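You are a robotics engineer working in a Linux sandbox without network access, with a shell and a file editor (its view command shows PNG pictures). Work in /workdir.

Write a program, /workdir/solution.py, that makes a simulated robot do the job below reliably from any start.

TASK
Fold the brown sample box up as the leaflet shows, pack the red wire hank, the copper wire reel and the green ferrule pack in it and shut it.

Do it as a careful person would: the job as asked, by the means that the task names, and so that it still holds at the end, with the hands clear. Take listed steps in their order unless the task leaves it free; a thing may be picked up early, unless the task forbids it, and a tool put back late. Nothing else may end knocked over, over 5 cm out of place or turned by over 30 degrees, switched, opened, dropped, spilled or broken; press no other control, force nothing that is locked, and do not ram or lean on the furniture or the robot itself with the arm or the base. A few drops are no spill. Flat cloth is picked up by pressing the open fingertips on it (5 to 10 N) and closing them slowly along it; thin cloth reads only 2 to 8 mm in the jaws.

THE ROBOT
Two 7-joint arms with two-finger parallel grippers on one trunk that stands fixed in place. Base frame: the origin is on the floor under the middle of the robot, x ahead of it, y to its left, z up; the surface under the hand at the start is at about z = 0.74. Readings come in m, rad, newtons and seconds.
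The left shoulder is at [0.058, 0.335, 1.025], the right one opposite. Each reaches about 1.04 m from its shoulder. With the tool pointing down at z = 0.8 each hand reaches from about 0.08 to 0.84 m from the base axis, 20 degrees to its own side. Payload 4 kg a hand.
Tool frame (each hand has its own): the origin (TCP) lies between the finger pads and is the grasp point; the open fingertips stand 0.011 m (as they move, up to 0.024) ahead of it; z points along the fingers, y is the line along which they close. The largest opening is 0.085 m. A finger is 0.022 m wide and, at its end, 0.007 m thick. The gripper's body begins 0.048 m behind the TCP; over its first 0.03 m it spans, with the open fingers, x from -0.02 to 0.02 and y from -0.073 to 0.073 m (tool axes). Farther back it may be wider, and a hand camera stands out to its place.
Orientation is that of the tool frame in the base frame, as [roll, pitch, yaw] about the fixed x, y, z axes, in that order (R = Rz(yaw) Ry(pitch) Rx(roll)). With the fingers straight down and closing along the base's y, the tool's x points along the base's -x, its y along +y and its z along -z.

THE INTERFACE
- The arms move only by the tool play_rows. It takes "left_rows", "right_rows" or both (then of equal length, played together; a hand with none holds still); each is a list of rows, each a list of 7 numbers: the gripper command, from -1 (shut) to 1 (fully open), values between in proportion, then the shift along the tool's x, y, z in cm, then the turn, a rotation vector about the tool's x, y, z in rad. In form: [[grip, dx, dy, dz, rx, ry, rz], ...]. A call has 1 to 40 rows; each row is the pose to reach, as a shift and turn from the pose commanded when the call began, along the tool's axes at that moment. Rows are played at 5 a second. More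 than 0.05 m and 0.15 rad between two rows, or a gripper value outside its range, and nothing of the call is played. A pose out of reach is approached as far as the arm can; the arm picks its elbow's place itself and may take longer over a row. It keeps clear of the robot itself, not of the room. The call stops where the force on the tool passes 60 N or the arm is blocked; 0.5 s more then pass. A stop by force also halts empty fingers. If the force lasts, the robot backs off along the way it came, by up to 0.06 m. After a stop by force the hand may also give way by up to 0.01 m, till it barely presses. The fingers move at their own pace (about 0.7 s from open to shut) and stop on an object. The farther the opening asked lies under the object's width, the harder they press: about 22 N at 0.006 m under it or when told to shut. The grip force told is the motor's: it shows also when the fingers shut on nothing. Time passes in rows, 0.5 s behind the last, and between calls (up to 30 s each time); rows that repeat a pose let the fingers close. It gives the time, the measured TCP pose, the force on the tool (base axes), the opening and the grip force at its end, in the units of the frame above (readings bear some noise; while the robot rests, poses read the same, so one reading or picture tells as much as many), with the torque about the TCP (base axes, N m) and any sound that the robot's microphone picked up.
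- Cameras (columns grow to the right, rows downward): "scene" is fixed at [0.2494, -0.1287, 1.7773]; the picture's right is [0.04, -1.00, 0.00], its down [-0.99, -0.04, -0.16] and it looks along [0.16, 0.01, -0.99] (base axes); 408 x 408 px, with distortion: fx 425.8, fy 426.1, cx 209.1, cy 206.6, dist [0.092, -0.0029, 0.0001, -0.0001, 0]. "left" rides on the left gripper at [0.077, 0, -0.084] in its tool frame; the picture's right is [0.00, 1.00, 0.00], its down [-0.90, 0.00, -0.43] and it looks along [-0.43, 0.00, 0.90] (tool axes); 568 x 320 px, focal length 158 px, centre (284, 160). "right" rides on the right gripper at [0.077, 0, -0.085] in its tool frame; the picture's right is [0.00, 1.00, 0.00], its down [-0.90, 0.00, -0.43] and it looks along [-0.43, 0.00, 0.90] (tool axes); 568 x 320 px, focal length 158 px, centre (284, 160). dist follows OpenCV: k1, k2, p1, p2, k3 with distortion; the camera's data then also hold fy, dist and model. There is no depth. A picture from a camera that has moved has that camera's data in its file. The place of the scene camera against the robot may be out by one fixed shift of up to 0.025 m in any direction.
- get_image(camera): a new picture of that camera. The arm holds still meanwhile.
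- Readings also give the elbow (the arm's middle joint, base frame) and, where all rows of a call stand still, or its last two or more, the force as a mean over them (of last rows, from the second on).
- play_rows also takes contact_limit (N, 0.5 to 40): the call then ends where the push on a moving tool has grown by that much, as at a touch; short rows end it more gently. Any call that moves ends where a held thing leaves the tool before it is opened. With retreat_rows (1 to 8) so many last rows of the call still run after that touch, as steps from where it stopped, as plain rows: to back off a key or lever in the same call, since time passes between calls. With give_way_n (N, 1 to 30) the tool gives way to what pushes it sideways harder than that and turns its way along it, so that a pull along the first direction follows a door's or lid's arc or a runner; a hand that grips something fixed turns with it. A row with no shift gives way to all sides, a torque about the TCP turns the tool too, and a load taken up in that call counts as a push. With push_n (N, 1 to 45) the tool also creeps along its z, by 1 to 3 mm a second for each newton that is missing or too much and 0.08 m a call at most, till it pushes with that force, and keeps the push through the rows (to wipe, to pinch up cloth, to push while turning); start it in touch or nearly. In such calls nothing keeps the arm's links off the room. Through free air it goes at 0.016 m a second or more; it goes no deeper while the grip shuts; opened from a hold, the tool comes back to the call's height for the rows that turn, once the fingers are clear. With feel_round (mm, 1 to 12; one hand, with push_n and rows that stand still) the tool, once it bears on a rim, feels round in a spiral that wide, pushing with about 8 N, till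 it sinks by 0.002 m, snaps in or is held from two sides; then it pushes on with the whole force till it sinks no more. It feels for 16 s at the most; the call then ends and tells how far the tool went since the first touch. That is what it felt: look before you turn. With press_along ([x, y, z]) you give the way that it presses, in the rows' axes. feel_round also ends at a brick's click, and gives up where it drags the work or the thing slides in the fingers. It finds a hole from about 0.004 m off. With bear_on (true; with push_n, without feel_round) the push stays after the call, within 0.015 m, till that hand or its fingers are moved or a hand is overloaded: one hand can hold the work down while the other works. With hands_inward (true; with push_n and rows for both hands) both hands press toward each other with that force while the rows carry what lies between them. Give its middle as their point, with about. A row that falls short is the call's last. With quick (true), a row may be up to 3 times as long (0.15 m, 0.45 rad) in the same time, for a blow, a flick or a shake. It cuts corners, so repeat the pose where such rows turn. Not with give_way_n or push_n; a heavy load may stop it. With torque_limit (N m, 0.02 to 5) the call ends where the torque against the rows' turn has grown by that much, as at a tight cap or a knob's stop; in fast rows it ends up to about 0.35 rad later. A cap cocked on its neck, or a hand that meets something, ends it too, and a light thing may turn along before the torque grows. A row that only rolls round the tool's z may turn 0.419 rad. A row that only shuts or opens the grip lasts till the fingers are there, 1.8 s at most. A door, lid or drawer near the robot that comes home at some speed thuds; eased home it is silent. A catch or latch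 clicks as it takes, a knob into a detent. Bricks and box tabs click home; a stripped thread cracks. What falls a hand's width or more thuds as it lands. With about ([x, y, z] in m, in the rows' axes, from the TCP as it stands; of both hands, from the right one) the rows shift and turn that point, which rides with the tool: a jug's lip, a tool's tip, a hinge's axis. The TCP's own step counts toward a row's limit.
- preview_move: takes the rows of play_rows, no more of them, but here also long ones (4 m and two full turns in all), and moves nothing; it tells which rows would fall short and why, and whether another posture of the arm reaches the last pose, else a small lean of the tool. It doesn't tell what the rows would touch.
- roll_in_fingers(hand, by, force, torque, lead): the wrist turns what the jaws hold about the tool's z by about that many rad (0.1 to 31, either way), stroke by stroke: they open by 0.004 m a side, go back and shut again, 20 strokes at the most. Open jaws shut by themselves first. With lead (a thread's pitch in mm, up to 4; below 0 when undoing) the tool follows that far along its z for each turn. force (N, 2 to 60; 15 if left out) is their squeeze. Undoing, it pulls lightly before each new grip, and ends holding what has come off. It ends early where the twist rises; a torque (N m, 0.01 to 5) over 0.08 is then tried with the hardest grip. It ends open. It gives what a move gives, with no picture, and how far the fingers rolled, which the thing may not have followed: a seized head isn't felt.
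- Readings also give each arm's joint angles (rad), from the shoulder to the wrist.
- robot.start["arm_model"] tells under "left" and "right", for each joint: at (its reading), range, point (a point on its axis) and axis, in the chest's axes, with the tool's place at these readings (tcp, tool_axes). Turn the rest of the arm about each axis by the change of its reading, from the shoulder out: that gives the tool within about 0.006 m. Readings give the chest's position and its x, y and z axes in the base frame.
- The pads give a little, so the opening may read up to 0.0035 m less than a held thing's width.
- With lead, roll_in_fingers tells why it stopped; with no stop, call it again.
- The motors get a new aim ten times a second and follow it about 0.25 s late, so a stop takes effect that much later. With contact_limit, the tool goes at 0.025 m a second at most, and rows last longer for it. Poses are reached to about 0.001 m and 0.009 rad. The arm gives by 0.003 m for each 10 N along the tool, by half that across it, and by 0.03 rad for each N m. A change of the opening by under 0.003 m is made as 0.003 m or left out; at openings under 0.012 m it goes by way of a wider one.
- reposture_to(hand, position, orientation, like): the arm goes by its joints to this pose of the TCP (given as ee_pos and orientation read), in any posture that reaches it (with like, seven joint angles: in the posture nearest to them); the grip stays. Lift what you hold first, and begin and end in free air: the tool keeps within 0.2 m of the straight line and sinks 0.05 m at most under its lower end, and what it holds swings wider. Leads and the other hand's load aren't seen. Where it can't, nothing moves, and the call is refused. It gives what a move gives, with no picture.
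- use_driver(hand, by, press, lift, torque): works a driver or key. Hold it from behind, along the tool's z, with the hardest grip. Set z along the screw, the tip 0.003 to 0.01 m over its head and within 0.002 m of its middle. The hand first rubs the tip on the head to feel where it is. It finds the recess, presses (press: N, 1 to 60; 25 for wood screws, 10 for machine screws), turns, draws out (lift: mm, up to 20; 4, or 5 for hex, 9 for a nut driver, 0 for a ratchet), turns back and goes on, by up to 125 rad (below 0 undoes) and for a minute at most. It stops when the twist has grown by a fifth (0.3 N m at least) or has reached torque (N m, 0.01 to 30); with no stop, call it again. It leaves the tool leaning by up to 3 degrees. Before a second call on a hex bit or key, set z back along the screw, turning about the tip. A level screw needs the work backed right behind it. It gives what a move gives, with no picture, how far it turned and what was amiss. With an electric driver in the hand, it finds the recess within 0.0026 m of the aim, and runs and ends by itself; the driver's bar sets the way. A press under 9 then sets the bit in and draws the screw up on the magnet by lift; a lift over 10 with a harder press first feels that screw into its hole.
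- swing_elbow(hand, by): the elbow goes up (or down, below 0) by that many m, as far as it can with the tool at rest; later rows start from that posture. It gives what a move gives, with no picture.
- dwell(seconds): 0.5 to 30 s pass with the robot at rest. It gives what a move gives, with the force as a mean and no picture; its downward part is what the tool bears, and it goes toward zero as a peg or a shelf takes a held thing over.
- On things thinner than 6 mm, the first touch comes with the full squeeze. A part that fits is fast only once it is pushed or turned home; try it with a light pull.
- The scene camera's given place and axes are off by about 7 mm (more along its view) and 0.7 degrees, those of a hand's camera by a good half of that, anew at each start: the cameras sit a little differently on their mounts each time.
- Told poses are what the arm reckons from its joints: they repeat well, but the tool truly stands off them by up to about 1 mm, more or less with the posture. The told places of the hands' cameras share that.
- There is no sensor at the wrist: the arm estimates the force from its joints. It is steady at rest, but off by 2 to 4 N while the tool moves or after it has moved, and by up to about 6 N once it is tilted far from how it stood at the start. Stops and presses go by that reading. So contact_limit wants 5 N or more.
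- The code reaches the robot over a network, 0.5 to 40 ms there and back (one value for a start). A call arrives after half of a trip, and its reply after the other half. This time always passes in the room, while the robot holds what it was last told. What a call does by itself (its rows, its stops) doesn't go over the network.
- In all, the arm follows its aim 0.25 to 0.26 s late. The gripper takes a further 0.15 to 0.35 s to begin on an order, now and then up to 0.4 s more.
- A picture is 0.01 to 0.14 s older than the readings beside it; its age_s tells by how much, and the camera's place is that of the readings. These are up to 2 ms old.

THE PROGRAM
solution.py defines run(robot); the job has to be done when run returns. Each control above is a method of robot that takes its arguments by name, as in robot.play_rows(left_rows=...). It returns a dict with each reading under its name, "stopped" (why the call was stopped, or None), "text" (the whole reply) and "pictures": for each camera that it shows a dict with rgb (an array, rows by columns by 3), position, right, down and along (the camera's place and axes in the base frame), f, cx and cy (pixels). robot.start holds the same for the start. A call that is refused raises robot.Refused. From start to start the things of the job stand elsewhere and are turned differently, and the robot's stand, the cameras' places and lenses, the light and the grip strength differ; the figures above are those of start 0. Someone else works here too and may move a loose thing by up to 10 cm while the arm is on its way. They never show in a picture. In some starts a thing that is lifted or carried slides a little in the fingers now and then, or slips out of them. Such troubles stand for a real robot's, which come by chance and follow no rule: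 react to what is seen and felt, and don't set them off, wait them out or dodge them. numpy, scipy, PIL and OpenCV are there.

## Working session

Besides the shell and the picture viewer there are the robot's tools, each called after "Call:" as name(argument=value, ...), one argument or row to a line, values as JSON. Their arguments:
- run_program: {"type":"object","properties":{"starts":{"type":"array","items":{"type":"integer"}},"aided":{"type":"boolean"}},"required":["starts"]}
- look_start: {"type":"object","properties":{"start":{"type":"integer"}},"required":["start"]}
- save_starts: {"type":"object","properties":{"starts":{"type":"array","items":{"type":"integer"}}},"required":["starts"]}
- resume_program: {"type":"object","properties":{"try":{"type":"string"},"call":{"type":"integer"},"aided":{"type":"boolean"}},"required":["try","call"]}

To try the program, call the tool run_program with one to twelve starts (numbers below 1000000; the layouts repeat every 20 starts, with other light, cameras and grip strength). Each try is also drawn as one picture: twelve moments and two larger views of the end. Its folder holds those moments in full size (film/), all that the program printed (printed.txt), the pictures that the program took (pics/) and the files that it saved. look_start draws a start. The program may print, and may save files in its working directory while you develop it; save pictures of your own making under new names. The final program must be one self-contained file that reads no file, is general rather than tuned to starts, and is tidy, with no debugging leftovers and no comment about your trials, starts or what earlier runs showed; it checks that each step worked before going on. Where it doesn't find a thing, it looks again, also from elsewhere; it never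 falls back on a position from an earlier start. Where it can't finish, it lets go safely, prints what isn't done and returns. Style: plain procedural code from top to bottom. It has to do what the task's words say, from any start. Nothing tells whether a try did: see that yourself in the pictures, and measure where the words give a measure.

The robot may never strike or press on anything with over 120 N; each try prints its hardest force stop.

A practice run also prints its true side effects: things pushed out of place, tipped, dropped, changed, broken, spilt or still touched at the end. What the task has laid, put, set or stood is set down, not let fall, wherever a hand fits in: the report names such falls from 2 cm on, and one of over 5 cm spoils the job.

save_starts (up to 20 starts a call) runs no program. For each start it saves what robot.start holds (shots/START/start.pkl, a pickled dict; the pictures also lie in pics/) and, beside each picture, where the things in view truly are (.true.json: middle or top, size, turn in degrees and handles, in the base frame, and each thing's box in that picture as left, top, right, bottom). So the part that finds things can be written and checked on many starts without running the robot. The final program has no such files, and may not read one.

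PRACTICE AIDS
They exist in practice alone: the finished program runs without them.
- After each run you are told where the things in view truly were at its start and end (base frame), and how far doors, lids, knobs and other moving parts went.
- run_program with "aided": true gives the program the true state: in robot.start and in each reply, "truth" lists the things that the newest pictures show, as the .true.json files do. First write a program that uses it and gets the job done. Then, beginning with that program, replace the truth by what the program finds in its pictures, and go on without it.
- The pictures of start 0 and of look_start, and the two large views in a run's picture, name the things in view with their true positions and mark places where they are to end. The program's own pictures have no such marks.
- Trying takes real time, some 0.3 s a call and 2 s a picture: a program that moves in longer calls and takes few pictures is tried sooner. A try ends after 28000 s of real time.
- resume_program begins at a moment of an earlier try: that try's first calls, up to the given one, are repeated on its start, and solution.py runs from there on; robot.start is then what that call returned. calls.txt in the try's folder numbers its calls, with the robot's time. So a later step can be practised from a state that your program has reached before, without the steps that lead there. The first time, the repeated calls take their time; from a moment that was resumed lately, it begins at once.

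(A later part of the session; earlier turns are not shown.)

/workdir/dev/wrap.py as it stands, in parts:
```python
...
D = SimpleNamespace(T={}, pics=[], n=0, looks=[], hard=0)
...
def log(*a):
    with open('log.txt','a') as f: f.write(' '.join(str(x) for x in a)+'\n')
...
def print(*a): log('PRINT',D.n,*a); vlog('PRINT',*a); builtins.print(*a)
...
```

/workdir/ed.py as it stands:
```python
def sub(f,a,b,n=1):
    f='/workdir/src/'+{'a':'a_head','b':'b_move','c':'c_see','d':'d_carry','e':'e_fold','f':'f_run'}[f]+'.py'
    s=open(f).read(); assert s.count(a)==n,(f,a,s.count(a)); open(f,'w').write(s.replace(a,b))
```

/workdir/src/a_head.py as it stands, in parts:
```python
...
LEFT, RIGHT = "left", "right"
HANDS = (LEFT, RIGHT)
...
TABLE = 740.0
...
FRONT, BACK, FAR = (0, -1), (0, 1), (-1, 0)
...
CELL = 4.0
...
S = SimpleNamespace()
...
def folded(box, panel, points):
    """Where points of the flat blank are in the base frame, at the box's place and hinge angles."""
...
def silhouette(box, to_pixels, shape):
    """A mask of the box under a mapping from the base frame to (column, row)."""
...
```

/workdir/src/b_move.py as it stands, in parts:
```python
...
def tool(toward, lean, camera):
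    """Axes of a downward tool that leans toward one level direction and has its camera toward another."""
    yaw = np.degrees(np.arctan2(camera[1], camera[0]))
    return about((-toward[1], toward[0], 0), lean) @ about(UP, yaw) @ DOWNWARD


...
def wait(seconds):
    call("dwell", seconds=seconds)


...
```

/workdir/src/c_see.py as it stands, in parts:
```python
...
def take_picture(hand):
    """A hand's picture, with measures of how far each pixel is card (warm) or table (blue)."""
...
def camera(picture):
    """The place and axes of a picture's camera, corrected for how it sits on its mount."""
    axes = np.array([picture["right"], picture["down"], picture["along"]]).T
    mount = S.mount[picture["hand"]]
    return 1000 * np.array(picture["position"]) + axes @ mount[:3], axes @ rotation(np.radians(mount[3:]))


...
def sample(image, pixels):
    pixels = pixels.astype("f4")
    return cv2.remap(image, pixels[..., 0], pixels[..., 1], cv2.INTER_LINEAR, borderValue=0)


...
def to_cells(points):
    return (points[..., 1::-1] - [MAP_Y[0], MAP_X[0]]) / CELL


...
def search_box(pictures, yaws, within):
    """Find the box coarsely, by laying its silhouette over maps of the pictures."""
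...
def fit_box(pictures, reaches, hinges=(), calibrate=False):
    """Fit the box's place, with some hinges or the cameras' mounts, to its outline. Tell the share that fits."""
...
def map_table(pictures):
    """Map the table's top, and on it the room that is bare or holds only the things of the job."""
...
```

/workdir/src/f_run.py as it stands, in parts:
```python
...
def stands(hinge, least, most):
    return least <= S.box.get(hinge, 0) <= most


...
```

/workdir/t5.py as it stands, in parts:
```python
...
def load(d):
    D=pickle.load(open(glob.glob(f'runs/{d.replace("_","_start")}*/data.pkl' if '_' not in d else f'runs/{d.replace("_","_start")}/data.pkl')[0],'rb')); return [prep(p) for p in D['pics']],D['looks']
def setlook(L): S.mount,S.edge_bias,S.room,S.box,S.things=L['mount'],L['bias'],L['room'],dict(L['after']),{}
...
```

```bash
cd /workdir && grep -n "130\|flap" src_old/e_fold.py | head -20; for r in 045_start22 045_start24 045_start26 045_start29 045_start41 051_start30 051_start31 051_start32 051_start33 051_start35 051_start36 051_start37 051_start38; do echo $r $(grep -o "flap=[0-9]*/[0-9]*" runs/$r/log.txt | tr '\n' ' ') $(grep -o " w[+-]=[0-9]*/[0-9]*" runs/$r/log.txt | tr '\n' ' ') $(grep END runs/$r/log.txt | grep -o "'lid': [0-9.]*"); done; ls runs/051_start33/pics | head -14
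python3 - <<'E'
import cv2,glob,numpy as np
fs=sorted(glob.glob('/workdir/runs/051_start33/pics/*.png'))
print(fs[:16])
E
```

```text
6:def flap_finger(hinge, out, camera_toward):
14:    """Raise a flat flap by friction on its edge while the other hand holds the blank down."""
21:        raise Trouble("the finger came down on something beside the flap")
42:    raise Trouble("the flap's edge slips off the finger")
46:    """Bend a flap far over and hold it there, so that it springs back to the angle wanted."""
48:    finger, angle = flap_finger(hinge, out, camera_toward), S.box.get(name, 0)
80:def fold_flap():
81:    crease("flap", RIGHT, (0, 301.1), BACK, 45, FAR, (LEFT, (0, 175), tool(FRONT, 18, FRONT)), 130)
137:        finger = flap_finger((0, -145), FRONT, FAR)
142:        move_both({RIGHT: at((*holder[1], 90), holder[2]), LEFT: front_finger(-210, 130, 20)})
170:    move(LEFT, [on_inner_wall(angle) for angle in (120, 130, 140, 150, 158)], step=10)
206:        ready = front_finger(-195, 130, 25) if bend < 135 else inner_finger(-35, 110)
224:    """Pinch the flap and swing the lid up with it, to crease the back wall."""
229:    holder, flap = tool(FRONT, 28, FRONT), S.box["flap"]
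230:    move_both({LEFT: at((0, 0, 100), holder), RIGHT: pinch(0, flap, 34, 100)})
232:    approach({RIGHT: pinch(0, flap, 34)})
233:    move(RIGHT, [pinch(0, flap, 0)] * 4)
235:        raise Trouble("the flap is not between the fingers")
236:    S.box.update(back=36, lid=2, flap=62)
237:    move(RIGHT, [pinch(back, np.interp(back, (0, 90), (flap, 121.5)), 0) for back in np.linspace(0, 90, 25)[1:]])
045_start22 flap=75/73 flap=69/62 flap=88/87 w+=95/93 w-=95/94 'lid': 92.4
045_start24 flap=78/76 flap=49/62 flap=88/87 w+=96/94 w-=95/94 'lid': 92.4
045_start26 flap=76/74 flap=61/62 flap=88/87 w+=95/94 w-=96/96 w-=99/96 'lid': 92.4
045_start29 flap=75/73 flap=77/63 flap=88/87 w+=94/93 w-=95/95 'lid': 92.4
045_start41 flap=77/76 flap=47/62 flap=88/87 w+=93/91 w-=93/93 'lid': 92.4
051_start30 flap=26/25 flap=81/75 flap=88/88 w+=95/93 w-=96/94 'lid': 91.9
051_start31 flap=26/25 flap=77/74 flap=88/88 w+=96/94 w-=95/94 'lid': 92.3
051_start32 flap=27/26 flap=77/74 flap=88/88 w+=96/95 w-=94/93 'lid': 92.2
051_start33 flap=25/24 flap=79/75 flap=88/89 w+=97/94 w-=97/95 'lid': 90.4
051_start35 flap=25/25 flap=78/74 flap=88/88 w+=95/93 w-=97/96 'lid': 91.3
051_start36 flap=28/26 flap=78/74 flap=88/88 w+=95/94 w-=94/93 'lid': 92.2
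051_start37 flap=25/25 flap=77/75 flap=88/88 w+=94/92 w-=95/93 'lid': 92.2
051_start38 flap=26/26 flap=78/76 flap=88/88 w+=95/94 w-=96/96 'lid': 92.1
000_left.json
000_left.png
000_right.json
000_right.png
000_scene.json
000_scene.png
006_left.json
006_left.png
007_right.json
007_right.png
009_left.json
009_left.png
010_right.json
010_right.png
['/workdir/runs/051_start33/pics/000_left.png', '/workdir/runs/051_start33/pics/000_right.png', '/workdir/runs/051_start33/pics/000_scene.png', '/workdir/runs/051_start33/pics/006_left.png', '/workdir/runs/051_start33/pics/007_right.png', '/workdir/runs/051_start33/pics/009_left.png', '/workdir/runs/051_start33/pics/010_right.png', '/workdir/runs/051_start33/pics/013_left.png', '/workdir/runs/051_start33/pics/014_right.png', '/workdir/runs/051_start33/pics/018_left.png', '/workdir/runs/051_start33/pics/019_right.png', '/workdir/runs/051_start33/pics/023_left.png', '/workdir/runs/051_start33/pics/037_left.png', '/workdir/runs/051_start33/pics/038_right.png', '/workdir/runs/051_start33/pics/042_left.png', '/workdir/runs/051_start33/pics/056_left.png']
```

```bash
cd /workdir && python3 - <<'E'
import cv2,numpy as np
d='/workdir/runs/051_start33/pics/'
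ims=[cv2.imread(d+f) for f in ('018_left.png','019_right.png','037_left.png','038_right.png')]
cv2.imwrite('v.png',np.vstack([np.hstack(ims[:2]),np.hstack(ims[2:])]))
E
cat t5.py | head -40
```

```text
import pickle,sys,glob,numpy as np,cv2
exec(''.join(open(f).read() for f in sorted(glob.glob('src/*.py'))))
np.set_printoptions(suppress=True,precision=1,linewidth=200)
def prep(p):
    r,_,b=np.moveaxis(p['rgb'].astype('f4'),2,0); p['contrast']=r-b; p['warmth']=(r-b)/(r+b+20); p['card']=np.clip(p['warmth']/0.15,-1,1); return p
def load(d):
    D=pickle.load(open(glob.glob(f'runs/{d.replace("_","_start")}*/data.pkl' if '_' not in d else f'runs/{d.replace("_","_start")}/data.pkl')[0],'rb')); return [prep(p) for p in D['pics']],D['looks']
def setlook(L): S.mount,S.edge_bias,S.room,S.box,S.things=L['mount'],L['bias'],L['room'],dict(L['after']),{}
if __name__=='__main__':
  for d in sys.argv[1:]:
    pics,looks=load(d); out={k:[] for k in SIZE}
    for L in looks[:-1]:
        setlook(L); note_things(pics[slice(*L['pics'])])
        for k in SIZE:
            out[k].append('-' if k not in S.things else str(round(np.hypot(*(np.array(S.things[k][:2])-np.array(L['T'][k]['centre'][:2])*1000)))))
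    for k in SIZE: print(d,k[:3],' '.join(out[k]))
```

View /workdir/v.png

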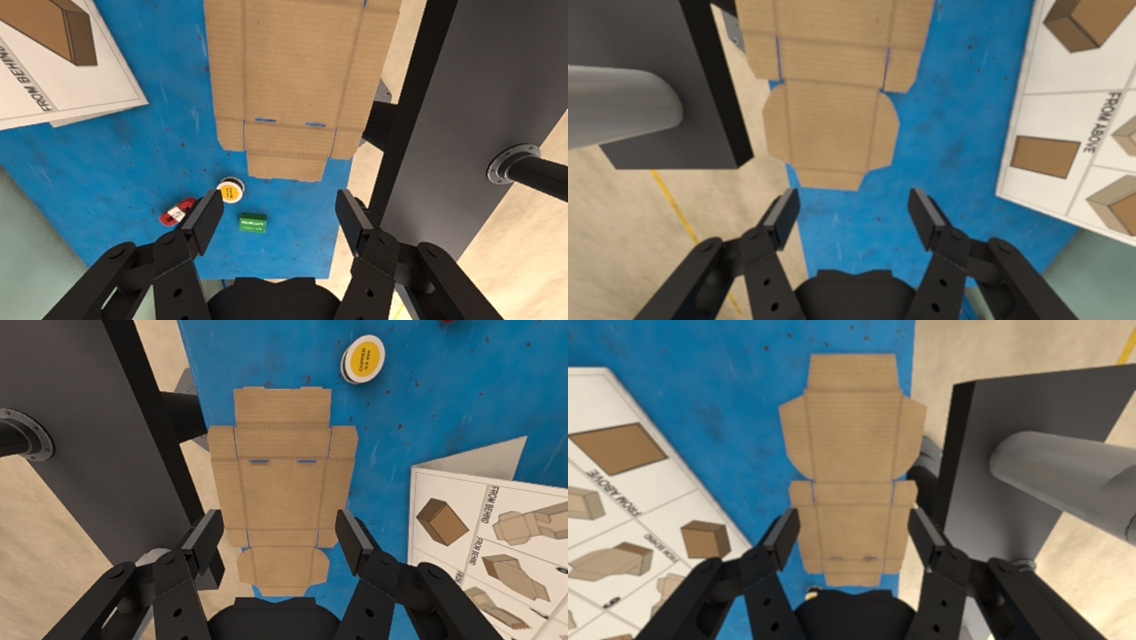

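```bash
cd /workdir && python3 - <<'E'
from ed import sub
sub('c','''def disc(radius):''','''def table_behind(picture, points):
    """Where the lines of sight through points meet the plane of the table."""
    eye = camera(picture)[0]
    return eye + (points - eye) * (TABLE - eye[2]) / np.minimum(points[:, 2:] - eye[2], -10)


def disc(radius):''')
sub('c','''            eye = camera(picture)[0]

            def on_table(points):
                foot = eye + (points - eye) * (TABLE - eye[2]) / np.minimum(points[:, 2:] - eye[2], -10)
                return (foot[:, 1::-1] - [box["y"], box["x"]]) / CELL + 110

            inside = silhouette(box, on_table, (221, 221))
''','''            def to_pattern(points):
                return (table_behind(picture, points)[:, 1::-1] - [box["y"], box["x"]]) / CELL + 110

            inside = silhouette(box, to_pattern, (221, 221))
''')
sub('c','''    missed = ~hit & ((warmth < -0.25).all(axis=1) | (warmth > 0.15).all(axis=1))
''','''    on_table = in_room(table_behind(picture, folded(S.box, panel, points))[None])[0]
    missed = ~hit & ((warmth < -0.25).all(axis=1) | ((warmth > 0.15).all(axis=1) & on_table))
''')
sub('c','''def distance_from(x, y):''','''def in_room(places):
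    """Which of a grid of places lie on the free part of the table."""
    return sample(S.room.astype("f4"), to_cells(places)) > 0


def distance_from(x, y):''')
sub('c','''    usable = sample(S.room.astype("f4"), to_cells(np.dstack(np.meshgrid(xs, ys, indexing="ij")))) > 0
''','''    usable = in_room(np.dstack(np.meshgrid(xs, ys, indexing="ij")))
''')
sub('c','''    if fit_box(wide, (16, 10, 6)) == 0:''','''    map_table(wide)
    if fit_box(wide, (16, 10, 6)) == 0:''')
sub('e','''tool(FRONT, 18, FRONT)), 130)''','''tool(FRONT, 18, FRONT)), 117)''')
sub('f','''stands("flap", 60, 110)''','''stands("flap", 50, 110)''')
E
cat > t7.py <<'E'
# offline: survey + looks again with the present source
import sys,glob
from t5 import *
for d in sys.argv[1:]:
    pics,looks=load(d); L=looks[0]; P=pics[slice(*L['pics'])]; wide=P[:4]
    S.box={"x":450.,"y":0.,"yaw":180.}; S.mount,S.edge_bias={h:np.zeros(6) for h in HANDS},0.
    search_box(wide,np.arange(0,360,4),within=600); map_table(wide); a=S.room.sum(); q0=fit_box(wide,(16,10,6)); q1=fit_box(P,(16,10,6,3,2,2),calibrate=True); map_table(P)
    out=[f'{q0:.2f} {q1:.2f} room {a}/{S.room.sum()}',np.array([S.box[k]-L['after'][k] for k in('x','y','yaw')])]
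    for L in looks[1:]:
        setlook(L); out.append(f"{fit_box(pics[slice(*L['pics'])][-2:],(3,2)):.2f}"[1:])
    print(d,*out)
E
python3 t7.py 051_33 051_30 051_38 045_22 045_24 042_23 042_25
```

```text
051_33 0.89 0.98 room 40171/42721 [0. 0. 0.] .00 .00 .00 .00 .00 .00 .99 .96 .97 .98 .98 .99 .00 .99 .99 .00 .99 .98 .98 .99 .99
051_30 0.73 0.98 room 42895/44936 [0. 0. 0.] .00 .00 .00 .00 .98 .99 .99 .99 .99 .00 .00 .00 .99 .99 .00 .99 .98 .99 .99
051_38 0.71 1.00 room 39954/41930 [0. 0. 0.] .99 .00 .00 .98 .99 .99 .98 .97 .99 .97 .98 .00 .99 .99 .00 .00 .00 .00 .00 .00
045_22 0.48 0.96 room 42868/45932 [0. 0. 0.] .00 .99 .98 .99 .00 .98 .00 .00 .00 .99 .97 .99 .99 .99 .99 .99 .99 .99
045_24 0.70 1.00 room 39963/42460 [0. 0. 0.] .00 .99 .99 .00 .99 .95 .95 .99 .99 .97 .99 .98 .00 .99 .99 .99 .98 .98 .98 .99
042_23 0.42 1.00 room 43812/45534 [0. 0. 0.] .00 .99 .99 .99 .98 .97 .96 .97 .97 .98 .99 .99 .99 .99 .99 .99 .99 .99 .99 .99
042_25 0.16 1.00 room 45158/46426 [0. 0. 0.] .00 .99 .90 .99 .99 .96 .99 .99 .00 .00 .97 .99 .99 .00 .99 .99 .98 .99 .00
```

```bash
cd /workdir && cat > dev/hold.py <<'E'

_shut=shut_box
def shut_box():
    _shut(); a=[D.T[k]['now'] for k in ('back wall','lid','lid flap') if k in D.T]
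    wait(30); wait(30); take_picture(LEFT); take_picture(RIGHT)
    log('TEXT hold',a,'->',[D.T[k]['now'] for k in ('back wall','lid','lid flap') if k in D.T])
E
./mk x=hold
```

```text
(no output)
```

Call:
run_program(
  starts=[40,42,43,44,45,46,47,48,54,59,61,53],
  aided=true,
)

```text
start 40: the program ran to its end; ended at 953 s after 444 calls; force stops 0; side effects: none; picture: runs/052_start40/film.png
truly, at the start (base frame, m): brown sample box middle [0.432, -0.197, 0.741], turned 142.0 degrees; red wire hank middle [0.586, 0.092, 0.749], turned -84.0 degrees; brown sample box inside top [0.431, -0.199, 0.743], turned 142.0 degrees; copper wire reel middle [0.373, 0.048, 0.75], turned -59.0 degrees; green ferrule pack middle [0.354, 0.144, 0.75], turned 111.0 degrees; brown sample box left back ear middle [0.448, -0.352, 0.741], turned to 0.0 degrees (shut 90.0, open 0.0); brown sample box left side middle [0.517, -0.264, 0.741], turned to -0.0 degrees (shut 90.0, open 0.0); brown sample box back wall middle [0.362, -0.286, 0.741], turned to -0.0 degrees (shut 90.0, open 0.0); brown sample box left lid wing middle [0.371, -0.434, 0.741], turned to 0.0 degrees (shut 90.0, open 0.0); brown sample box left front ear middle [0.587, -0.175, 0.741], turned to -0.0 degrees (shut 90.0, open 0.0); brown sample box lid middle [0.296, -0.372, 0.741], turned to 0.0 degrees (shut 90.0, open 0.0); brown sample box front wall middle [0.502, -0.108, 0.741], turned to -0.0 degrees (shut 90.0, open 0.0); brown sample box right back ear middle [0.278, -0.219, 0.741], turned to 0.0 degrees (shut 90.0, open 0.0); brown sample box wall top middle [0.52, -0.085, 0.741], turned to -0.0 degrees (shut 90.0, open 0.0); brown sample box right side middle [0.347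, -0.131, 0.741], turned to -0.0 degrees (shut 90.0, open 0.0); leaflet middle [0.77, -0.162, 0.873], turned -90.0 degrees
truly, at the end (base frame, m): brown sample box wall top middle [0.439, 0.021, 0.795], turned to 89.6 degrees (shut 90.0, open 0.0); brown sample box lid middle [0.43, -0.07, 0.794], turned to 92.4 degrees (shut 90.0, open 0.0); brown sample box lid flap middle [0.438, 0.012, 0.772], turned to 87.3 degrees (shut 90.0, open 0.0); brown sample box front wall middle [0.439, 0.024, 0.768], turned to 89.5 degrees (shut 90.0, open 0.0); brown sample box inner wall middle [0.439, 0.017, 0.768], turned to 89.6 degrees (shut 90.0, open 0.0); brown sample box right lid wing middle [0.355, -0.059, 0.774], turned to 94.3 degrees (shut 90.0, open 0.0); brown sample box back wall middle [0.422, -0.15, 0.768], turned to 87.6 degrees (shut 90.0, open 0.0); brown sample box left side middle [0.512, -0.071, 0.768], turned to 90.1 degrees (shut 90.0, open 0.0); brown sample box right side middle [0.35, -0.054, 0.768], turned to 90.2 degrees (shut 90.0, open 0.0); leaflet middle [0.77, -0.162, 0.873], turned -90.0 degrees
truly, parts that move: brown sample box left back ear turns from 90 (shut) to 0 (open) degrees: 0 at the start, -58.5 to 156.4 on the way, 89.7 at the end; brown sample box left side turns from 90 (shut) to 0 (open) degrees: -0 at the start, -0 to 155 on the way, 90.1 at the end; brown sample box back wall turns from 90 (shut) to 0 (open) degrees: -0 at the start, -0.1 to 90.5 on the way, 87.6 at the end; brown sample box left lid wing turns from 90 (shut) to 0 (open) degrees: 0 at the start, 0 to 158.2 on the way, 93.7 at the end; brown sample box left front ear turns from 90 (shut) to 0 (open) degrees: -0 at the start, -58.6 to 156.5 on the way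, 89.6 at the end; brown sample box lid turns from 90 (shut) to 0 (open) degrees: 0 at the start, -1.3 to 92.4 on the way, 92.4 at the end; brown sample box front wall turns from 90 (shut) to 0 (open) degrees: -0 at the start, -0.1 to 90.7 on the way, 89.5 at the end; brown sample box right back ear turns from 90 (shut) to 0 (open) degrees: 0 at the start, -65.4 to 155.9 on the way, 89.6 at the end
The box is folded, packed and shut.

start 42: the program ran to its end; ended at 947 s after 458 calls; force stops 0; side effects: none; picture: runs/052_start42/film.png
truly, at the start (base frame, m): brown sample box middle [0.397, -0.123, 0.741], turned 167.0 degrees; red wire hank middle [0.341, 0.248, 0.749], turned -125.0 degrees; brown sample box inside top [0.396, -0.125, 0.743], turned 167.0 degrees; copper wire reel middle [0.562, 0.245, 0.75], turned -82.0 degrees; green ferrule pack middle [0.432, 0.335, 0.75], turned 104.0 degrees; brown sample box left side middle [0.502, -0.147, 0.741], turned to -0.0 degrees (shut 90.0, open 0.0); brown sample box left front ear middle [0.527, -0.038, 0.741], turned to -0.0 degrees (shut 90.0, open 0.0); brown sample box left back ear middle [0.477, -0.257, 0.741], turned to 0.0 degrees (shut 90.0, open 0.0); leaflet middle [0.767, -0.045, 0.873], turned -90.0 degrees; brown sample box front wall middle [0.422, -0.013, 0.741], turned to -0.0 degrees (shut 90.0, open 0.0); brown sample box wall top middle [0.428, 0.016, 0.741], turned to -0.0 degrees (shut 90.0, open 0.0); brown sample box back wall middle [0.371, -0.234, 0.741], turned to -0.0 degrees (shut 90.0, open 0.0); brown sample box inner wall middle [0.435, 0.045, 0.741], turned to -0.0 degrees (shut 90.0, open 0.0); brown sample box right side middle [0.291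, -0.099, 0.741], turned to -0.0 degrees (shut 90.0, open 0.0); brown sample box left lid wing middle [0.442, -0.364, 0.741], turned to 0.0 degrees (shut 90.0, open 0.0); brown sample box right front ear middle [0.316, 0.011, 0.741], turned to -0.0 degrees (shut 90.0, open 0.0)
truly, at the end (base frame, m): brown sample box wall top middle [0.43, 0.014, 0.795], turned to 89.0 degrees (shut 90.0, open 0.0); brown sample box lid middle [0.426, -0.076, 0.794], turned to 92.3 degrees (shut 90.0, open 0.0); brown sample box lid flap middle [0.43, 0.006, 0.772], turned to 87.4 degrees (shut 90.0, open 0.0); brown sample box front wall middle [0.43, 0.017, 0.768], turned to 89.5 degrees (shut 90.0, open 0.0); brown sample box inner wall middle [0.43, 0.01, 0.768], turned to 90.2 degrees (shut 90.0, open 0.0); brown sample box right lid wing middle [0.35, -0.069, 0.774], turned to 94.1 degrees (shut 90.0, open 0.0); brown sample box back wall middle [0.421, -0.157, 0.768], turned to 87.7 degrees (shut 90.0, open 0.0); brown sample box left side middle [0.507, -0.074, 0.768], turned to 90.2 degrees (shut 90.0, open 0.0); brown sample box right side middle [0.344, -0.065, 0.768], turned to 89.8 degrees (shut 90.0, open 0.0); leaflet middle [0.767, -0.045, 0.873], turned -90.0 degrees
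truly, parts that move: brown sample box left side turns from 90 (shut) to 0 (open) degrees: -0 at the start, -0 to 157.9 on the way, 90.2 at the end; brown sample box left front ear turns from 90 (shut) to 0 (open) degrees: -0 at the start, -68.4 to 159.7 on the way, 89.6 at the end; brown sample box left back ear turns from 90 (shut) to 0 (open) degrees: 0 at the start, -68.4 to 155.9 on the way, 90.6 at the end; brown sample box front wall turns from 90 (shut) to 0 (open) degrees: -0 at the start, -0.1 to 91 on the way, 89.5 at the end; brown sample box wall top turns from 90 (shut) to 0 (open) degrees: -0 at the start, -0 to 96.7 on the way, 89 at the end; brown sample box back wall turns from 90 (shut) to 0 (open) degrees: -0 at the start, -0.1 to 90.6 on the way, 87.7 at the end; brown sample box inner wall turns from 90 (shut) to 0 (open) degrees: -0 at the start, -0 to 109 on the way, 90.2 at the end; brown sample box right side turns from 90 (shut) to 0 (open) degrees: -0 at the start, -0 to 154.7 on the way, 89.8 at the end
Trying again: stopped in row 4 (left hand): the held thing left the tool; the commanded pose is now the measured one
Trying again: the copper wire reel is not in the fingers
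Trying again: stopped in row 6 (left hand): the held thing left the tool; the commanded pose is now the measured one
The box is folded, packed and shut.

start 43: the program ran to its end; ended at 944 s after 445 calls; force stops 0; side effects: none; picture: runs/052_start43/film.png
truly, at the start (base frame, m): brown sample box middle [0.509, -0.19, 0.741], turned 179.0 degrees; red wire hank middle [0.525, 0.155, 0.749], turned -123.0 degrees; brown sample box inside top [0.509, -0.192, 0.743], turned 179.0 degrees; copper wire reel middle [0.319, -0.114, 0.75], turned -10.0 degrees; green ferrule pack middle [0.376, 0.202, 0.75], turned -142.0 degrees; brown sample box back wall middle [0.508, -0.303, 0.741], turned to -0.0 degrees (shut 90.0, open 0.0); brown sample box right back ear middle [0.4, -0.302, 0.741], turned to 0.0 degrees (shut 90.0, open 0.0); brown sample box right side middle [0.4, -0.189, 0.741], turned to -0.0 degrees (shut 90.0, open 0.0); brown sample box inner wall middle [0.51, -0.018, 0.741], turned to -0.0 degrees (shut 90.0, open 0.0); brown sample box left back ear middle [0.616, -0.304, 0.741], turned to 0.0 degrees (shut 90.0, open 0.0); brown sample box wall top middle [0.51, -0.047, 0.741], turned to -0.0 degrees (shut 90.0, open 0.0); brown sample box lid middle [0.507, -0.411, 0.741], turned to 0.0 degrees (shut 90.0, open 0.0); brown sample box left side middle [0.617, -0.191, 0.741], turned to -0.0 degrees (shut 90.0, open 0.0); brown sample box right lid wing middle [0.409, -0.414, 0.741], turned to 0.0 degrees (shut 90.0, open 0.0); brown sample box right front ear middle [0.402, -0.077, 0.741], turned to -0.0 degrees (shut 90.0, open 0.0); brown sample box front wall middle [0.51, -0.077, 0.741], turned to -0.0 degrees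 (shut 90.0, open 0.0)
truly, at the end (base frame, m): brown sample box wall top middle [0.438, 0.02, 0.795], turned to 89.3 degrees (shut 90.0, open 0.0); brown sample box lid middle [0.44, -0.071, 0.794], turned to 92.4 degrees (shut 90.0, open 0.0); brown sample box lid flap middle [0.439, 0.011, 0.772], turned to 87.3 degrees (shut 90.0, open 0.0); brown sample box front wall middle [0.438, 0.023, 0.768], turned to 89.5 degrees (shut 90.0, open 0.0); brown sample box inner wall middle [0.439, 0.016, 0.768], turned to 89.9 degrees (shut 90.0, open 0.0); brown sample box back wall middle [0.441, -0.152, 0.768], turned to 87.6 degrees (shut 90.0, open 0.0); brown sample box right lid wing middle [0.364, -0.069, 0.774], turned to 93.6 degrees (shut 90.0, open 0.0); brown sample box left side middle [0.521, -0.063, 0.768], turned to 89.9 degrees (shut 90.0, open 0.0); brown sample box right side middle [0.358, -0.065, 0.768], turned to 89.8 degrees (shut 90.0, open 0.0); leaflet middle [0.806, -0.279, 0.873], turned -90.0 degrees
truly, parts that move: brown sample box back wall turns from 90 (shut) to 0 (open) degrees: -0 at the start, -0.1 to 90.5 on the way, 87.6 at the end; brown sample box right back ear turns from 90 (shut) to 0 (open) degrees: 0 at the start, -66.6 to 158.3 on the way, 89.9 at the end; brown sample box right side turns from 90 (shut) to 0 (open) degrees: -0 at the start, -0 to 157.3 on the way, 89.8 at the end; brown sample box inner wall turns from 90 (shut) to 0 (open) degrees: -0 at the start, -0 to 108.2 on the way, 89.9 at the end; brown sample box left back ear turns from 90 (shut) to 0 (open) degrees: 0 at the start, -66.6 to 155.1 on the way, 89.6 at the end; brown sample box wall top turns from 90 (shut) to 0 (open) degrees: -0 at the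 start, -0 to 97 on the way, 89.3 at the end; brown sample box lid turns from 90 (shut) to 0 (open) degrees: 0 at the start, -0.6 to 92.4 on the way, 92.4 at the end; brown sample box left side turns from 90 (shut) to 0 (open) degrees: -0 at the start, -0 to 157.4 on the way, 89.9 at the end
The box is folded, packed and shut.

start 44: the program ran to its end; ended at 1013 s after 479 calls; force stops 0; side effects: none; picture: runs/052_start44/film.png
truly, at the start (base frame, m): brown sample box middle [0.45, -0.236, 0.741], turned 176.0 degrees; red wire hank middle [0.601, 0.062, 0.749], turned 7.0 degrees; brown sample box inside top [0.45, -0.237, 0.743], turned 176.0 degrees; copper wire reel middle [0.476, 0.065, 0.75], turned 85.0 degrees; green ferrule pack middle [0.355, 0.107, 0.75], turned 133.0 degrees; brown sample box left side middle [0.558, -0.244, 0.741], turned to -0.0 degrees (shut 90.0, open 0.0); brown sample box back wall middle [0.441, -0.349, 0.741], turned to -0.0 degrees (shut 90.0, open 0.0); brown sample box front wall middle [0.458, -0.123, 0.741], turned to -0.0 degrees (shut 90.0, open 0.0); brown sample box left back ear middle [0.549, -0.356, 0.741], turned to 0.0 degrees (shut 90.0, open 0.0); brown sample box left front ear middle [0.566, -0.131, 0.741], turned to -0.0 degrees (shut 90.0, open 0.0); brown sample box right side middle [0.342, -0.227, 0.741], turned to -0.0 degrees (shut 90.0, open 0.0); brown sample box wall top middle [0.461, -0.093, 0.741], turned to -0.0 degrees (shut 90.0, open 0.0); brown sample box inner wall middle [0.463, -0.063, 0.741], turned to -0.0 degrees (shut 90.0, open 0.0); brown sample box right back ear middle [0.334, -0.34, 0.741], turned to 0.0 degrees (shut 90.0, open 0.0); brown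 sample box right front ear middle [0.351, -0.115, 0.741], turned to -0.0 degrees (shut 90.0, open 0.0); leaflet middle [0.785, -0.171, 0.873], turned -91.0 degrees
truly, at the end (base frame, m): brown sample box wall top middle [0.439, 0.016, 0.795], turned to 89.0 degrees (shut 90.0, open 0.0); brown sample box lid middle [0.441, -0.075, 0.794], turned to 92.3 degrees (shut 90.0, open 0.0); brown sample box lid flap middle [0.439, 0.008, 0.772], turned to 87.5 degrees (shut 90.0, open 0.0); brown sample box front wall middle [0.439, 0.019, 0.768], turned to 89.5 degrees (shut 90.0, open 0.0); brown sample box inner wall middle [0.439, 0.012, 0.768], turned to 90.3 degrees (shut 90.0, open 0.0); brown sample box right lid wing middle [0.365, -0.073, 0.774], turned to 94.4 degrees (shut 90.0, open 0.0); brown sample box back wall middle [0.442, -0.155, 0.768], turned to 87.8 degrees (shut 90.0, open 0.0); brown sample box left side middle [0.522, -0.066, 0.768], turned to 90.0 degrees (shut 90.0, open 0.0); brown sample box right side middle [0.359, -0.069, 0.768], turned to 89.8 degrees (shut 90.0, open 0.0); leaflet middle [0.785, -0.171, 0.873], turned -91.0 degrees
truly, parts that move: brown sample box left side turns from 90 (shut) to 0 (open) degrees: -0 at the start, -0 to 157.8 on the way, 90 at the end; brown sample box back wall turns from 90 (shut) to 0 (open) degrees: -0 at the start, -0.1 to 90.6 on the way, 87.8 at the end; brown sample box front wall turns from 90 (shut) to 0 (open) degrees: -0 at the start, -0.1 to 90.8 on the way, 89.5 at the end; brown sample box left back ear turns from 90 (shut) to 0 (open) degrees: 0 at the start, -68 to 156.6 on the way, 91.3 at the end; brown sample box left front ear turns from 90 (shut) to 0 (open) degrees: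 -0 at the start, -68 to 156.4 on the way, 89.6 at the end; brown sample box right side turns from 90 (shut) to 0 (open) degrees: -0 at the start, -0 to 154.3 on the way, 89.8 at the end; brown sample box wall top turns from 90 (shut) to 0 (open) degrees: -0 at the start, -0.3 to 97.2 on the way, 89 at the end; brown sample box inner wall turns from 90 (shut) to 0 (open) degrees: -0 at the start, -0 to 109.5 on the way, 90.3 at the end
Trying again: stopped in row 7 (left hand): the held thing left the tool; the commanded pose is now the measured one
Trying again: stopped in row 10 (left hand): the held thing left the tool; the commanded pose is now the measured one
The box is folded, packed and shut.

start 45: the program ran to its end; ended at 1040 s after 494 calls; force stops 0; side effects: none; picture: runs/052_start45/film.png
truly, at the start (base frame, m): brown sample box middle [0.535, -0.186, 0.741], turned 149.0 degrees; red wire hank middle [0.616, 0.131, 0.749], turned -68.0 degrees; brown sample box inside top [0.534, -0.188, 0.743], turned 149.0 degrees; copper wire reel middle [0.328, 0.192, 0.75], turned 59.0 degrees; green ferrule pack middle [0.366, -0.049, 0.75], turned -63.0 degrees; brown sample box left back ear middle [0.57, -0.338, 0.741], turned to 0.0 degrees (shut 90.0, open 0.0); brown sample box back wall middle [0.477, -0.284, 0.741], turned to -0.0 degrees (shut 90.0, open 0.0); brown sample box left side middle [0.628, -0.242, 0.741], turned to -0.0 degrees (shut 90.0, open 0.0); brown sample box left lid wing middle [0.504, -0.429, 0.741], turned to 0.0 degrees (shut 90.0, open 0.0); brown sample box lid middle [0.422, -0.376, 0.741], turned to 0.0 degrees (shut 90.0, open 0.0); brown sample box right front ear middle [0.501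, -0.034, 0.741], turned to -0.0 degrees (shut 90.0, open 0.0); brown sample box right back ear middle [0.385, -0.227, 0.741], turned to 0.0 degrees (shut 90.0, open 0.0); brown sample box inner wall middle [0.624, -0.038, 0.741], turned to -0.0 degrees (shut 90.0, open 0.0); brown sample box right side middle [0.443, -0.131, 0.741], turned to -0.0 degrees (shut 90.0, open 0.0); brown sample box right lid wing middle [0.336, -0.329, 0.741], turned to 0.0 degrees (shut 90.0, open 0.0); brown sample box wall top middle [0.609, -0.064, 0.741], turned to -0.0 degrees (shut 90.0, open 0.0)
truly, at the end (base frame, m): brown sample box wall top middle [0.454, 0.019, 0.795], turned to 90.2 degrees (shut 90.0, open 0.0); brown sample box lid middle [0.446, -0.071, 0.794], turned to 92.4 degrees (shut 90.0, open 0.0); brown sample box lid flap middle [0.453, 0.011, 0.772], turned to 87.3 degrees (shut 90.0, open 0.0); brown sample box front wall middle [0.454, 0.023, 0.768], turned to 89.5 degrees (shut 90.0, open 0.0); brown sample box inner wall middle [0.454, 0.015, 0.768], turned to 89.0 degrees (shut 90.0, open 0.0); brown sample box right lid wing middle [0.371, -0.061, 0.774], turned to 94.1 degrees (shut 90.0, open 0.0); brown sample box back wall middle [0.439, -0.151, 0.768], turned to 87.6 degrees (shut 90.0, open 0.0); brown sample box left side middle [0.528, -0.071, 0.768], turned to 90.1 degrees (shut 90.0, open 0.0); brown sample box right side middle [0.366, -0.057, 0.768], turned to 89.9 degrees (shut 90.0, open 0.0)
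truly, parts that move: brown sample box left back ear turns from 90 (shut) to 0 (open) degrees: 0 at the start, -56.2 to 159.7 on the way, 89.9 at the end; brown sample box back wall turns from 90 (shut) to 0 (open) degrees: -0 at the start, -0.1 to 90.5 on the way, 87.6 at the end; brown sample box left side turns from 90 (shut) to 0 (open) degrees: -0 at the start, -0 to 154.3 on the way, 90.1 at the end; brown sample box left lid wing turns from 90 (shut) to 0 (open) degrees: 0 at the start, 0 to 158.5 on the way, 93.9 at the end; brown sample box lid turns from 90 (shut) to 0 (open) degrees: 0 at the start, -1.3 to 92.4 on the way, 92.4 at the end; brown sample box right front ear turns from 90 (shut) to 0 (open) degrees: -0 at the start, -60.9 to 158.3 on the way, 89.6 at the end; brown sample box right back ear turns from 90 (shut) to 0 (open) degrees: 0 at the start, -60.9 to 156.2 on the way, 89.8 at the end; brown sample box inner wall turns from 90 (shut) to 0 (open) degrees: -0 at the start, -0 to 105.7 on the way, 89 at the end
Trying again: stopped in row 14 (left hand): the held thing left the tool; the commanded pose is now the measured one
The box is folded, packed and shut.

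start 46: the program ran to its end; ended at 1001 s after 480 calls; force stops 0; side effects: none; picture: runs/052_start46/film.png
truly, at the start (base frame, m): brown sample box middle [0.389, -0.13, 0.741], turned 166.0 degrees; red wire hank middle [0.436, 0.182, 0.749], turned 72.0 degrees; brown sample box inside top [0.389, -0.132, 0.743], turned 166.0 degrees; copper wire reel middle [0.633, 0.008, 0.75], turned 76.0 degrees; green ferrule pack middle [0.314, 0.123, 0.75], turned 12.0 degrees; brown sample box left side middle [0.494, -0.156, 0.741], turned to -0.0 degrees (shut 90.0, open 0.0); brown sample box back wall middle [0.362, -0.24, 0.741], turned to -0.0 degrees (shut 90.0, open 0.0); brown sample box left back ear middle [0.467, -0.265, 0.741], turned to 0.0 degrees (shut 90.0, open 0.0); brown sample box inner wall middle [0.431, 0.038, 0.741], turned to -0.0 degrees (shut 90.0, open 0.0); brown sample box front wall middle [0.416, -0.02, 0.741], turned to -0.0 degrees (shut 90.0, open 0.0); brown sample box left front ear middle [0.521, -0.047, 0.741], turned to -0.0 degrees (shut 90.0, open 0.0); brown sample box right side middle [0.284, -0.104, 0.741], turned to -0.0 degrees (shut 90.0, open 0.0); brown sample box wall top middle [0.423, 0.009, 0.741], turned to -0.0 degrees (shut 90.0, open 0.0); brown sample box right back ear middle [0.257, -0.213, 0.741], turned to 0.0 degrees (shut 90.0, open 0.0); brown sample box lid middle [0.336, -0.345, 0.741], turned to 0.0 degrees (shut 90.0, open 0.0); brown sample box left lid wing middle [0.43, -0.372, 0.741], turned to 0.0 degrees (shut 90.0, open 0.0)
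truly, at the end (base frame, m): brown sample box wall top middle [0.392, 0.085, 0.795], turned to 89.5 degrees (shut 90.0, open 0.0); brown sample box lid middle [0.389, -0.005, 0.794], turned to 92.6 degrees (shut 90.0, open 0.0); brown sample box lid flap middle [0.392, 0.077, 0.772], turned to 87.0 degrees (shut 90.0, open 0.0); brown sample box front wall middle [0.392, 0.088, 0.768], turned to 89.5 degrees (shut 90.0, open 0.0); brown sample box inner wall middle [0.392, 0.081, 0.768], turned to 89.9 degrees (shut 90.0, open 0.0); brown sample box back wall middle [0.387, -0.086, 0.768], turned to 87.6 degrees (shut 90.0, open 0.0); brown sample box right lid wing middle [0.314, 0.0, 0.773], turned to 94.0 degrees (shut 90.0, open 0.0); brown sample box left side middle [0.471, -0.001, 0.768], turned to 89.9 degrees (shut 90.0, open 0.0); brown sample box right side middle [0.308, 0.004, 0.768], turned to 90.0 degrees (shut 90.0, open 0.0); leaflet middle [0.721, -0.267, 0.873], turned -76.0 degrees
truly, parts that move: brown sample box left side turns from 90 (shut) to 0 (open) degrees: -0 at the start, -0 to 157.8 on the way, 89.9 at the end; brown sample box back wall turns from 90 (shut) to 0 (open) degrees: -0 at the start, -0.1 to 90.5 on the way, 87.6 at the end; brown sample box left back ear turns from 90 (shut) to 0 (open) degrees: 0 at the start, -68.2 to 156.9 on the way, 89.5 at the end; brown sample box inner wall turns from 90 (shut) to 0 (open) degrees: -0 at the start, -0 to 107.2 on the way, 89.9 at the end; brown sample box front wall turns from 90 (shut) to 0 (open) degrees: -0 at the start, -0.2 to 91 on the way, 89.5 at the end; brown sample box left front ear turns from 90 (shut) to 0 (open) degrees: -0 at the start, -68.3 to 156.7 on the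 way, 89.6 at the end; brown sample box right side turns from 90 (shut) to 0 (open) degrees: -0 at the start, -0 to 156.8 on the way, 90 at the end; brown sample box wall top turns from 90 (shut) to 0 (open) degrees: -0 at the start, -0 to 97.1 on the way, 89.5 at the end
Trying again: stopped in row 13 (left hand): the held thing left the tool; the commanded pose is now the measured one
Trying again: stopped in row 15 (left hand): the held thing left the tool; the commanded pose is now the measured one
The box is folded, packed and shut.

start 47: the program ran to its end; ended at 486 s after 256 calls; force stops 0; side effects: none; picture: runs/052_start47/film.png
truly, at the start (base frame, m): brown sample box middle [0.479, -0.018, 0.741], turned 171.0 degrees; red wire hank middle [0.74, 0.173, 0.749], turned 18.0 degrees; brown sample box inside top [0.478, -0.02, 0.743], turned 171.0 degrees; copper wire reel middle [0.456, 0.357, 0.75], turned -61.0 degrees; green ferrule pack middle [0.437, 0.241, 0.75], turned 76.0 degrees; brown sample box left back ear middle [0.569, -0.145, 0.741], turned to 0.0 degrees (shut 90.0, open 0.0); brown sample box back wall middle [0.462, -0.13, 0.741], turned to -0.0 degrees (shut 90.0, open 0.0); brown sample box left side middle [0.586, -0.034, 0.741], turned to -0.0 degrees (shut 90.0, open 0.0); brown sample box left lid wing middle [0.542, -0.255, 0.741], turned to 0.0 degrees (shut 90.0, open 0.0); brown sample box lid middle [0.446, -0.237, 0.741], turned to 0.0 degrees (shut 90.0, open 0.0); brown sample box right back ear middle [0.355, -0.113, 0.741], turned to 0.0 degrees (shut 90.0, open 0.0); brown sample box right lid wing middle [0.349, -0.226, 0.741], turned to 0.0 degrees (shut 90.0, open 0.0);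 brown sample box right side middle [0.372, -0.002, 0.741], turned to -0.0 degrees (shut 90.0, open 0.0); brown sample box left front ear middle [0.602, 0.077, 0.741], turned to -0.0 degrees (shut 90.0, open 0.0); brown sample box lid flap middle [0.43, -0.339, 0.741], turned to 0.0 degrees (shut 90.0, open 0.0); brown sample box inner wall middle [0.504, 0.153, 0.741], turned to -0.0 degrees (shut 90.0, open 0.0)
truly, at the end (base frame, m): brown sample box middle [0.521, -0.049, 0.741], turned 177.0 degrees; red wire hank middle [0.74, 0.173, 0.749], turned 18.0 degrees; brown sample box inside top [0.521, -0.051, 0.743], turned 177.0 degrees; copper wire reel middle [0.456, 0.357, 0.75], turned -61.0 degrees; green ferrule pack middle [0.52, 0.287, 0.75], turned 76.0 degrees; brown sample box wall top middle [0.526, 0.034, 0.796], turned to 69.9 degrees (shut 90.0, open 0.0); brown sample box inner wall middle [0.526, 0.029, 0.771], turned to 106.6 degrees (shut 90.0, open 0.0); brown sample box front wall middle [0.526, 0.037, 0.768], turned to 89.7 degrees (shut 90.0, open 0.0); brown sample box lid middle [0.509, -0.27, 0.742], turned to -0.1 degrees (shut 90.0, open 0.0); brown sample box right side middle [0.44, -0.045, 0.768], turned to 89.8 degrees (shut 90.0, open 0.0); brown sample box left side middle [0.603, -0.054, 0.768], turned to 88.5 degrees (shut 90.0, open 0.0); brown sample box left back ear middle [0.57, -0.134, 0.769], turned to 92.5 degrees (shut 90.0, open 0.0); brown sample box right back ear middle [0.465, -0.128, 0.768], turned to 93.5 degrees (shut 90.0, open 0.0); brown sample box back wall middle [0.515, -0.162, 0.742], turned to 0.1 degrees (shut 90.0, open 0.0); brown sample box left lid wing middle [0.606, -0.279, 0.742], turned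 to 0.1 degrees (shut 90.0, open 0.0); brown sample box right lid wing middle [0.411, -0.268, 0.742], turned to 0.0 degrees (shut 90.0, open 0.0)
truly, parts that move: brown sample box left back ear turns from 90 (shut) to 0 (open) degrees: 0 at the start, -34.2 to 156.3 on the way, 92.5 at the end; brown sample box back wall turns from 90 (shut) to 0 (open) degrees: -0 at the start, -0.1 to 0.5 on the way, 0.1 at the end; brown sample box left side turns from 90 (shut) to 0 (open) degrees: -0 at the start, -0 to 148.4 on the way, 88.5 at the end; brown sample box left lid wing turns from 90 (shut) to 0 (open) degrees: 0 at the start, 0 to 0.1 on the way, 0.1 at the end; brown sample box lid turns from 90 (shut) to 0 (open) degrees: 0 at the start, -0.6 to 0.1 on the way, -0.1 at the end; brown sample box right back ear turns from 90 (shut) to 0 (open) degrees: 0 at the start, -63.9 to 157.7 on the way, 93.5 at the end; brown sample box right lid wing turns from 90 (shut) to 0 (open) degrees: 0 at the start, 0 to 0.1 on the way, 0 at the end; brown sample box right side turns from 90 (shut) to 0 (open) degrees: -0 at the start, -0 to 156.5 on the way, 89.8 at the end
Trying again: something is in the way of the fingers
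Trying again: something is in the way of the fingers
Trying again: something is in the way of the fingers
Trying again: something is in the way of the fingers
Not done: locking the front wall, and the steps after it.

start 48: the program ran to its end; ended at 923 s after 429 calls; force stops 0; side effects: none; picture: runs/052_start48/film.png
truly, at the start (base frame, m): brown sample box middle [0.485, -0.161, 0.741], turned -171.0 degrees; red wire hank middle [0.555, 0.08, 0.749], turned 102.0 degrees; brown sample box inside top [0.486, -0.163, 0.743], turned -171.0 degrees; copper wire reel middle [0.572, 0.196, 0.75], turned 42.0 degrees; green ferrule pack middle [0.439, 0.112, 0.75], turned -161.0 degrees; brown sample box back wall middle [0.503, -0.273, 0.741], turned to -0.0 degrees (shut 90.0, open 0.0); brown sample box left back ear middle [0.61, -0.255, 0.741], turned to 0.0 degrees (shut 90.0, open 0.0); brown sample box left side middle [0.592, -0.144, 0.741], turned to -0.0 degrees (shut 90.0, open 0.0); brown sample box lid middle [0.521, -0.38, 0.741], turned to 0.0 degrees (shut 90.0, open 0.0); brown sample box left lid wing middle [0.617, -0.367, 0.741], turned to 0.0 degrees (shut 90.0, open 0.0); brown sample box right back ear middle [0.397, -0.29, 0.741], turned to 0.0 degrees (shut 90.0, open 0.0); leaflet middle [0.759, -0.125, 0.873], turned -76.0 degrees; brown sample box right side middle [0.378, -0.178, 0.741], turned to -0.0 degrees (shut 90.0, open 0.0); brown sample box right lid wing middle [0.425, -0.399, 0.741], turned to 0.0 degrees (shut 90.0, open 0.0); brown sample box inner wall middle [0.458, 0.009, 0.741], turned to -0.0 degrees (shut 90.0, open 0.0); brown sample box front wall middle [0.467, -0.049, 0.741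], turned to -0.0 degrees (shut 90.0, open 0.0)
truly, at the end (base frame, m): brown sample box wall top middle [0.436, 0.024, 0.795], turned to 89.7 degrees (shut 90.0, open 0.0); brown sample box lid middle [0.438, -0.066, 0.794], turned to 92.3 degrees (shut 90.0, open 0.0); brown sample box lid flap middle [0.436, 0.016, 0.772], turned to 87.4 degrees (shut 90.0, open 0.0); brown sample box front wall middle [0.435, 0.028, 0.768], turned to 89.5 degrees (shut 90.0, open 0.0); brown sample box inner wall middle [0.436, 0.02, 0.768], turned to 89.5 degrees (shut 90.0, open 0.0); brown sample box back wall middle [0.44, -0.147, 0.768], turned to 87.7 degrees (shut 90.0, open 0.0); brown sample box right lid wing middle [0.362, -0.065, 0.774], turned to 93.7 degrees (shut 90.0, open 0.0); brown sample box left side middle [0.519, -0.057, 0.768], turned to 89.8 degrees (shut 90.0, open 0.0); brown sample box right side middle [0.356, -0.062, 0.768], turned to 89.8 degrees (shut 90.0, open 0.0); leaflet middle [0.759, -0.125, 0.873], turned -76.0 degrees
truly, parts that move: brown sample box back wall turns from 90 (shut) to 0 (open) degrees: -0 at the start, -0.1 to 90.5 on the way, 87.7 at the end; brown sample box left back ear turns from 90 (shut) to 0 (open) degrees: 0 at the start, -54.4 to 156 on the way, 90.6 at the end; brown sample box left side turns from 90 (shut) to 0 (open) degrees: -0 at the start, -0 to 153.8 on the way, 89.8 at the end; brown sample box lid turns from 90 (shut) to 0 (open) degrees: 0 at the start, -1.3 to 92.3 on the way, 92.3 at the end; brown sample box left lid wing turns from 90 (shut) to 0 (open) degrees: 0 at the start, 0 to 158.7 on the way, 94 at the end; brown sample box right back ear turns from 90 (shut) to 0 (open) degrees: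 0 at the start, -59.3 to 158.4 on the way, 90.7 at the end; brown sample box right side turns from 90 (shut) to 0 (open) degrees: -0 at the start, -0 to 155.1 on the way, 89.8 at the end; brown sample box right lid wing turns from 90 (shut) to 0 (open) degrees: 0 at the start, 0 to 158.2 on the way, 93.7 at the end
The box is folded, packed and shut.

start 54: the program ran to its end; ended at 944 s after 443 calls; force stops 0; side effects: none; picture: runs/052_start54/film.png
truly, at the start (base frame, m): brown sample box middle [0.335, -0.176, 0.741], turned -167.0 degrees; red wire hank middle [0.447, 0.138, 0.749], turned -151.0 degrees; brown sample box inside top [0.335, -0.178, 0.743], turned -167.0 degrees; copper wire reel middle [0.295, 0.139, 0.75], turned -45.0 degrees; green ferrule pack middle [0.566, 0.162, 0.75], turned -160.0 degrees; leaflet middle [0.71, -0.23, 0.873], turned -88.0 degrees; brown sample box left back ear middle [0.466, -0.261, 0.741], turned to 0.0 degrees (shut 90.0, open 0.0); brown sample box left side middle [0.44, -0.151, 0.741], turned to -0.0 degrees (shut 90.0, open 0.0); brown sample box back wall middle [0.361, -0.286, 0.741], turned to -0.0 degrees (shut 90.0, open 0.0); brown sample box left lid wing middle [0.482, -0.372, 0.741], turned to 0.0 degrees (shut 90.0, open 0.0); brown sample box left front ear middle [0.414, -0.042, 0.741], turned to -0.0 degrees (shut 90.0, open 0.0); brown sample box lid middle [0.386, -0.391, 0.741], turned to 0.0 degrees (shut 90.0, open 0.0); brown sample box front wall middle [0.309, -0.066, 0.741], turned to -0.0 degrees (shut 90.0, open 0.0); brown sample box inner wall middle [0.295, -0.008, 0.741], turned to -0.0 degrees (shut 90.0, open 0.0); brown sample box right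 back ear middle [0.256, -0.31, 0.741], turned to 0.0 degrees (shut 90.0, open 0.0); brown sample box wall top middle [0.302, -0.037, 0.741], turned to -0.0 degrees (shut 90.0, open 0.0)
truly, at the end (base frame, m): brown sample box wall top middle [0.415, 0.037, 0.795], turned to 89.7 degrees (shut 90.0, open 0.0); brown sample box lid middle [0.417, -0.053, 0.794], turned to 92.5 degrees (shut 90.0, open 0.0); brown sample box lid flap middle [0.415, 0.029, 0.772], turned to 87.3 degrees (shut 90.0, open 0.0); brown sample box front wall middle [0.414, 0.041, 0.768], turned to 89.5 degrees (shut 90.0, open 0.0); brown sample box inner wall middle [0.415, 0.033, 0.768], turned to 89.5 degrees (shut 90.0, open 0.0); brown sample box back wall middle [0.42, -0.134, 0.768], turned to 87.6 degrees (shut 90.0, open 0.0); brown sample box right lid wing middle [0.341, -0.052, 0.774], turned to 92.6 degrees (shut 90.0, open 0.0); brown sample box right side middle [0.336, -0.049, 0.768], turned to 90.0 degrees (shut 90.0, open 0.0); brown sample box left side middle [0.499, -0.044, 0.768], turned to 89.8 degrees (shut 90.0, open 0.0); leaflet middle [0.71, -0.23, 0.873], turned -88.0 degrees
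truly, parts that move: brown sample box left back ear turns from 90 (shut) to 0 (open) degrees: 0 at the start, -68 to 158.3 on the way, 89.5 at the end; brown sample box left side turns from 90 (shut) to 0 (open) degrees: -0 at the start, -0 to 157.8 on the way, 89.8 at the end; brown sample box back wall turns from 90 (shut) to 0 (open) degrees: -0 at the start, -0.1 to 90.5 on the way, 87.6 at the end; brown sample box left lid wing turns from 90 (shut) to 0 (open) degrees: 0 at the start, 0 to 159.5 on the way, 94.5 at the end; brown sample box left front ear turns from 90 (shut) to 0 (open) degrees: -0 at the start, -68 to 158.5 on the way, 89.6 at the end; brown sample box lid turns from 90 (shut) to 0 (open) degrees: 0 at the start, -1.3 to 92.5 on the way, 92.5 at the end; brown sample box front wall turns from 90 (shut) to 0 (open) degrees: -0 at the start, -0.1 to 90.8 on the way, 89.5 at the end; brown sample box inner wall turns from 90 (shut) to 0 (open) degrees: -0 at the start, -0 to 108.9 on the way, 89.5 at the end
The box is folded, packed and shut.

start 59: the program ran to its end; ended at 893 s after 424 calls; force stops 0; side effects: none; picture: runs/052_start59/film.png
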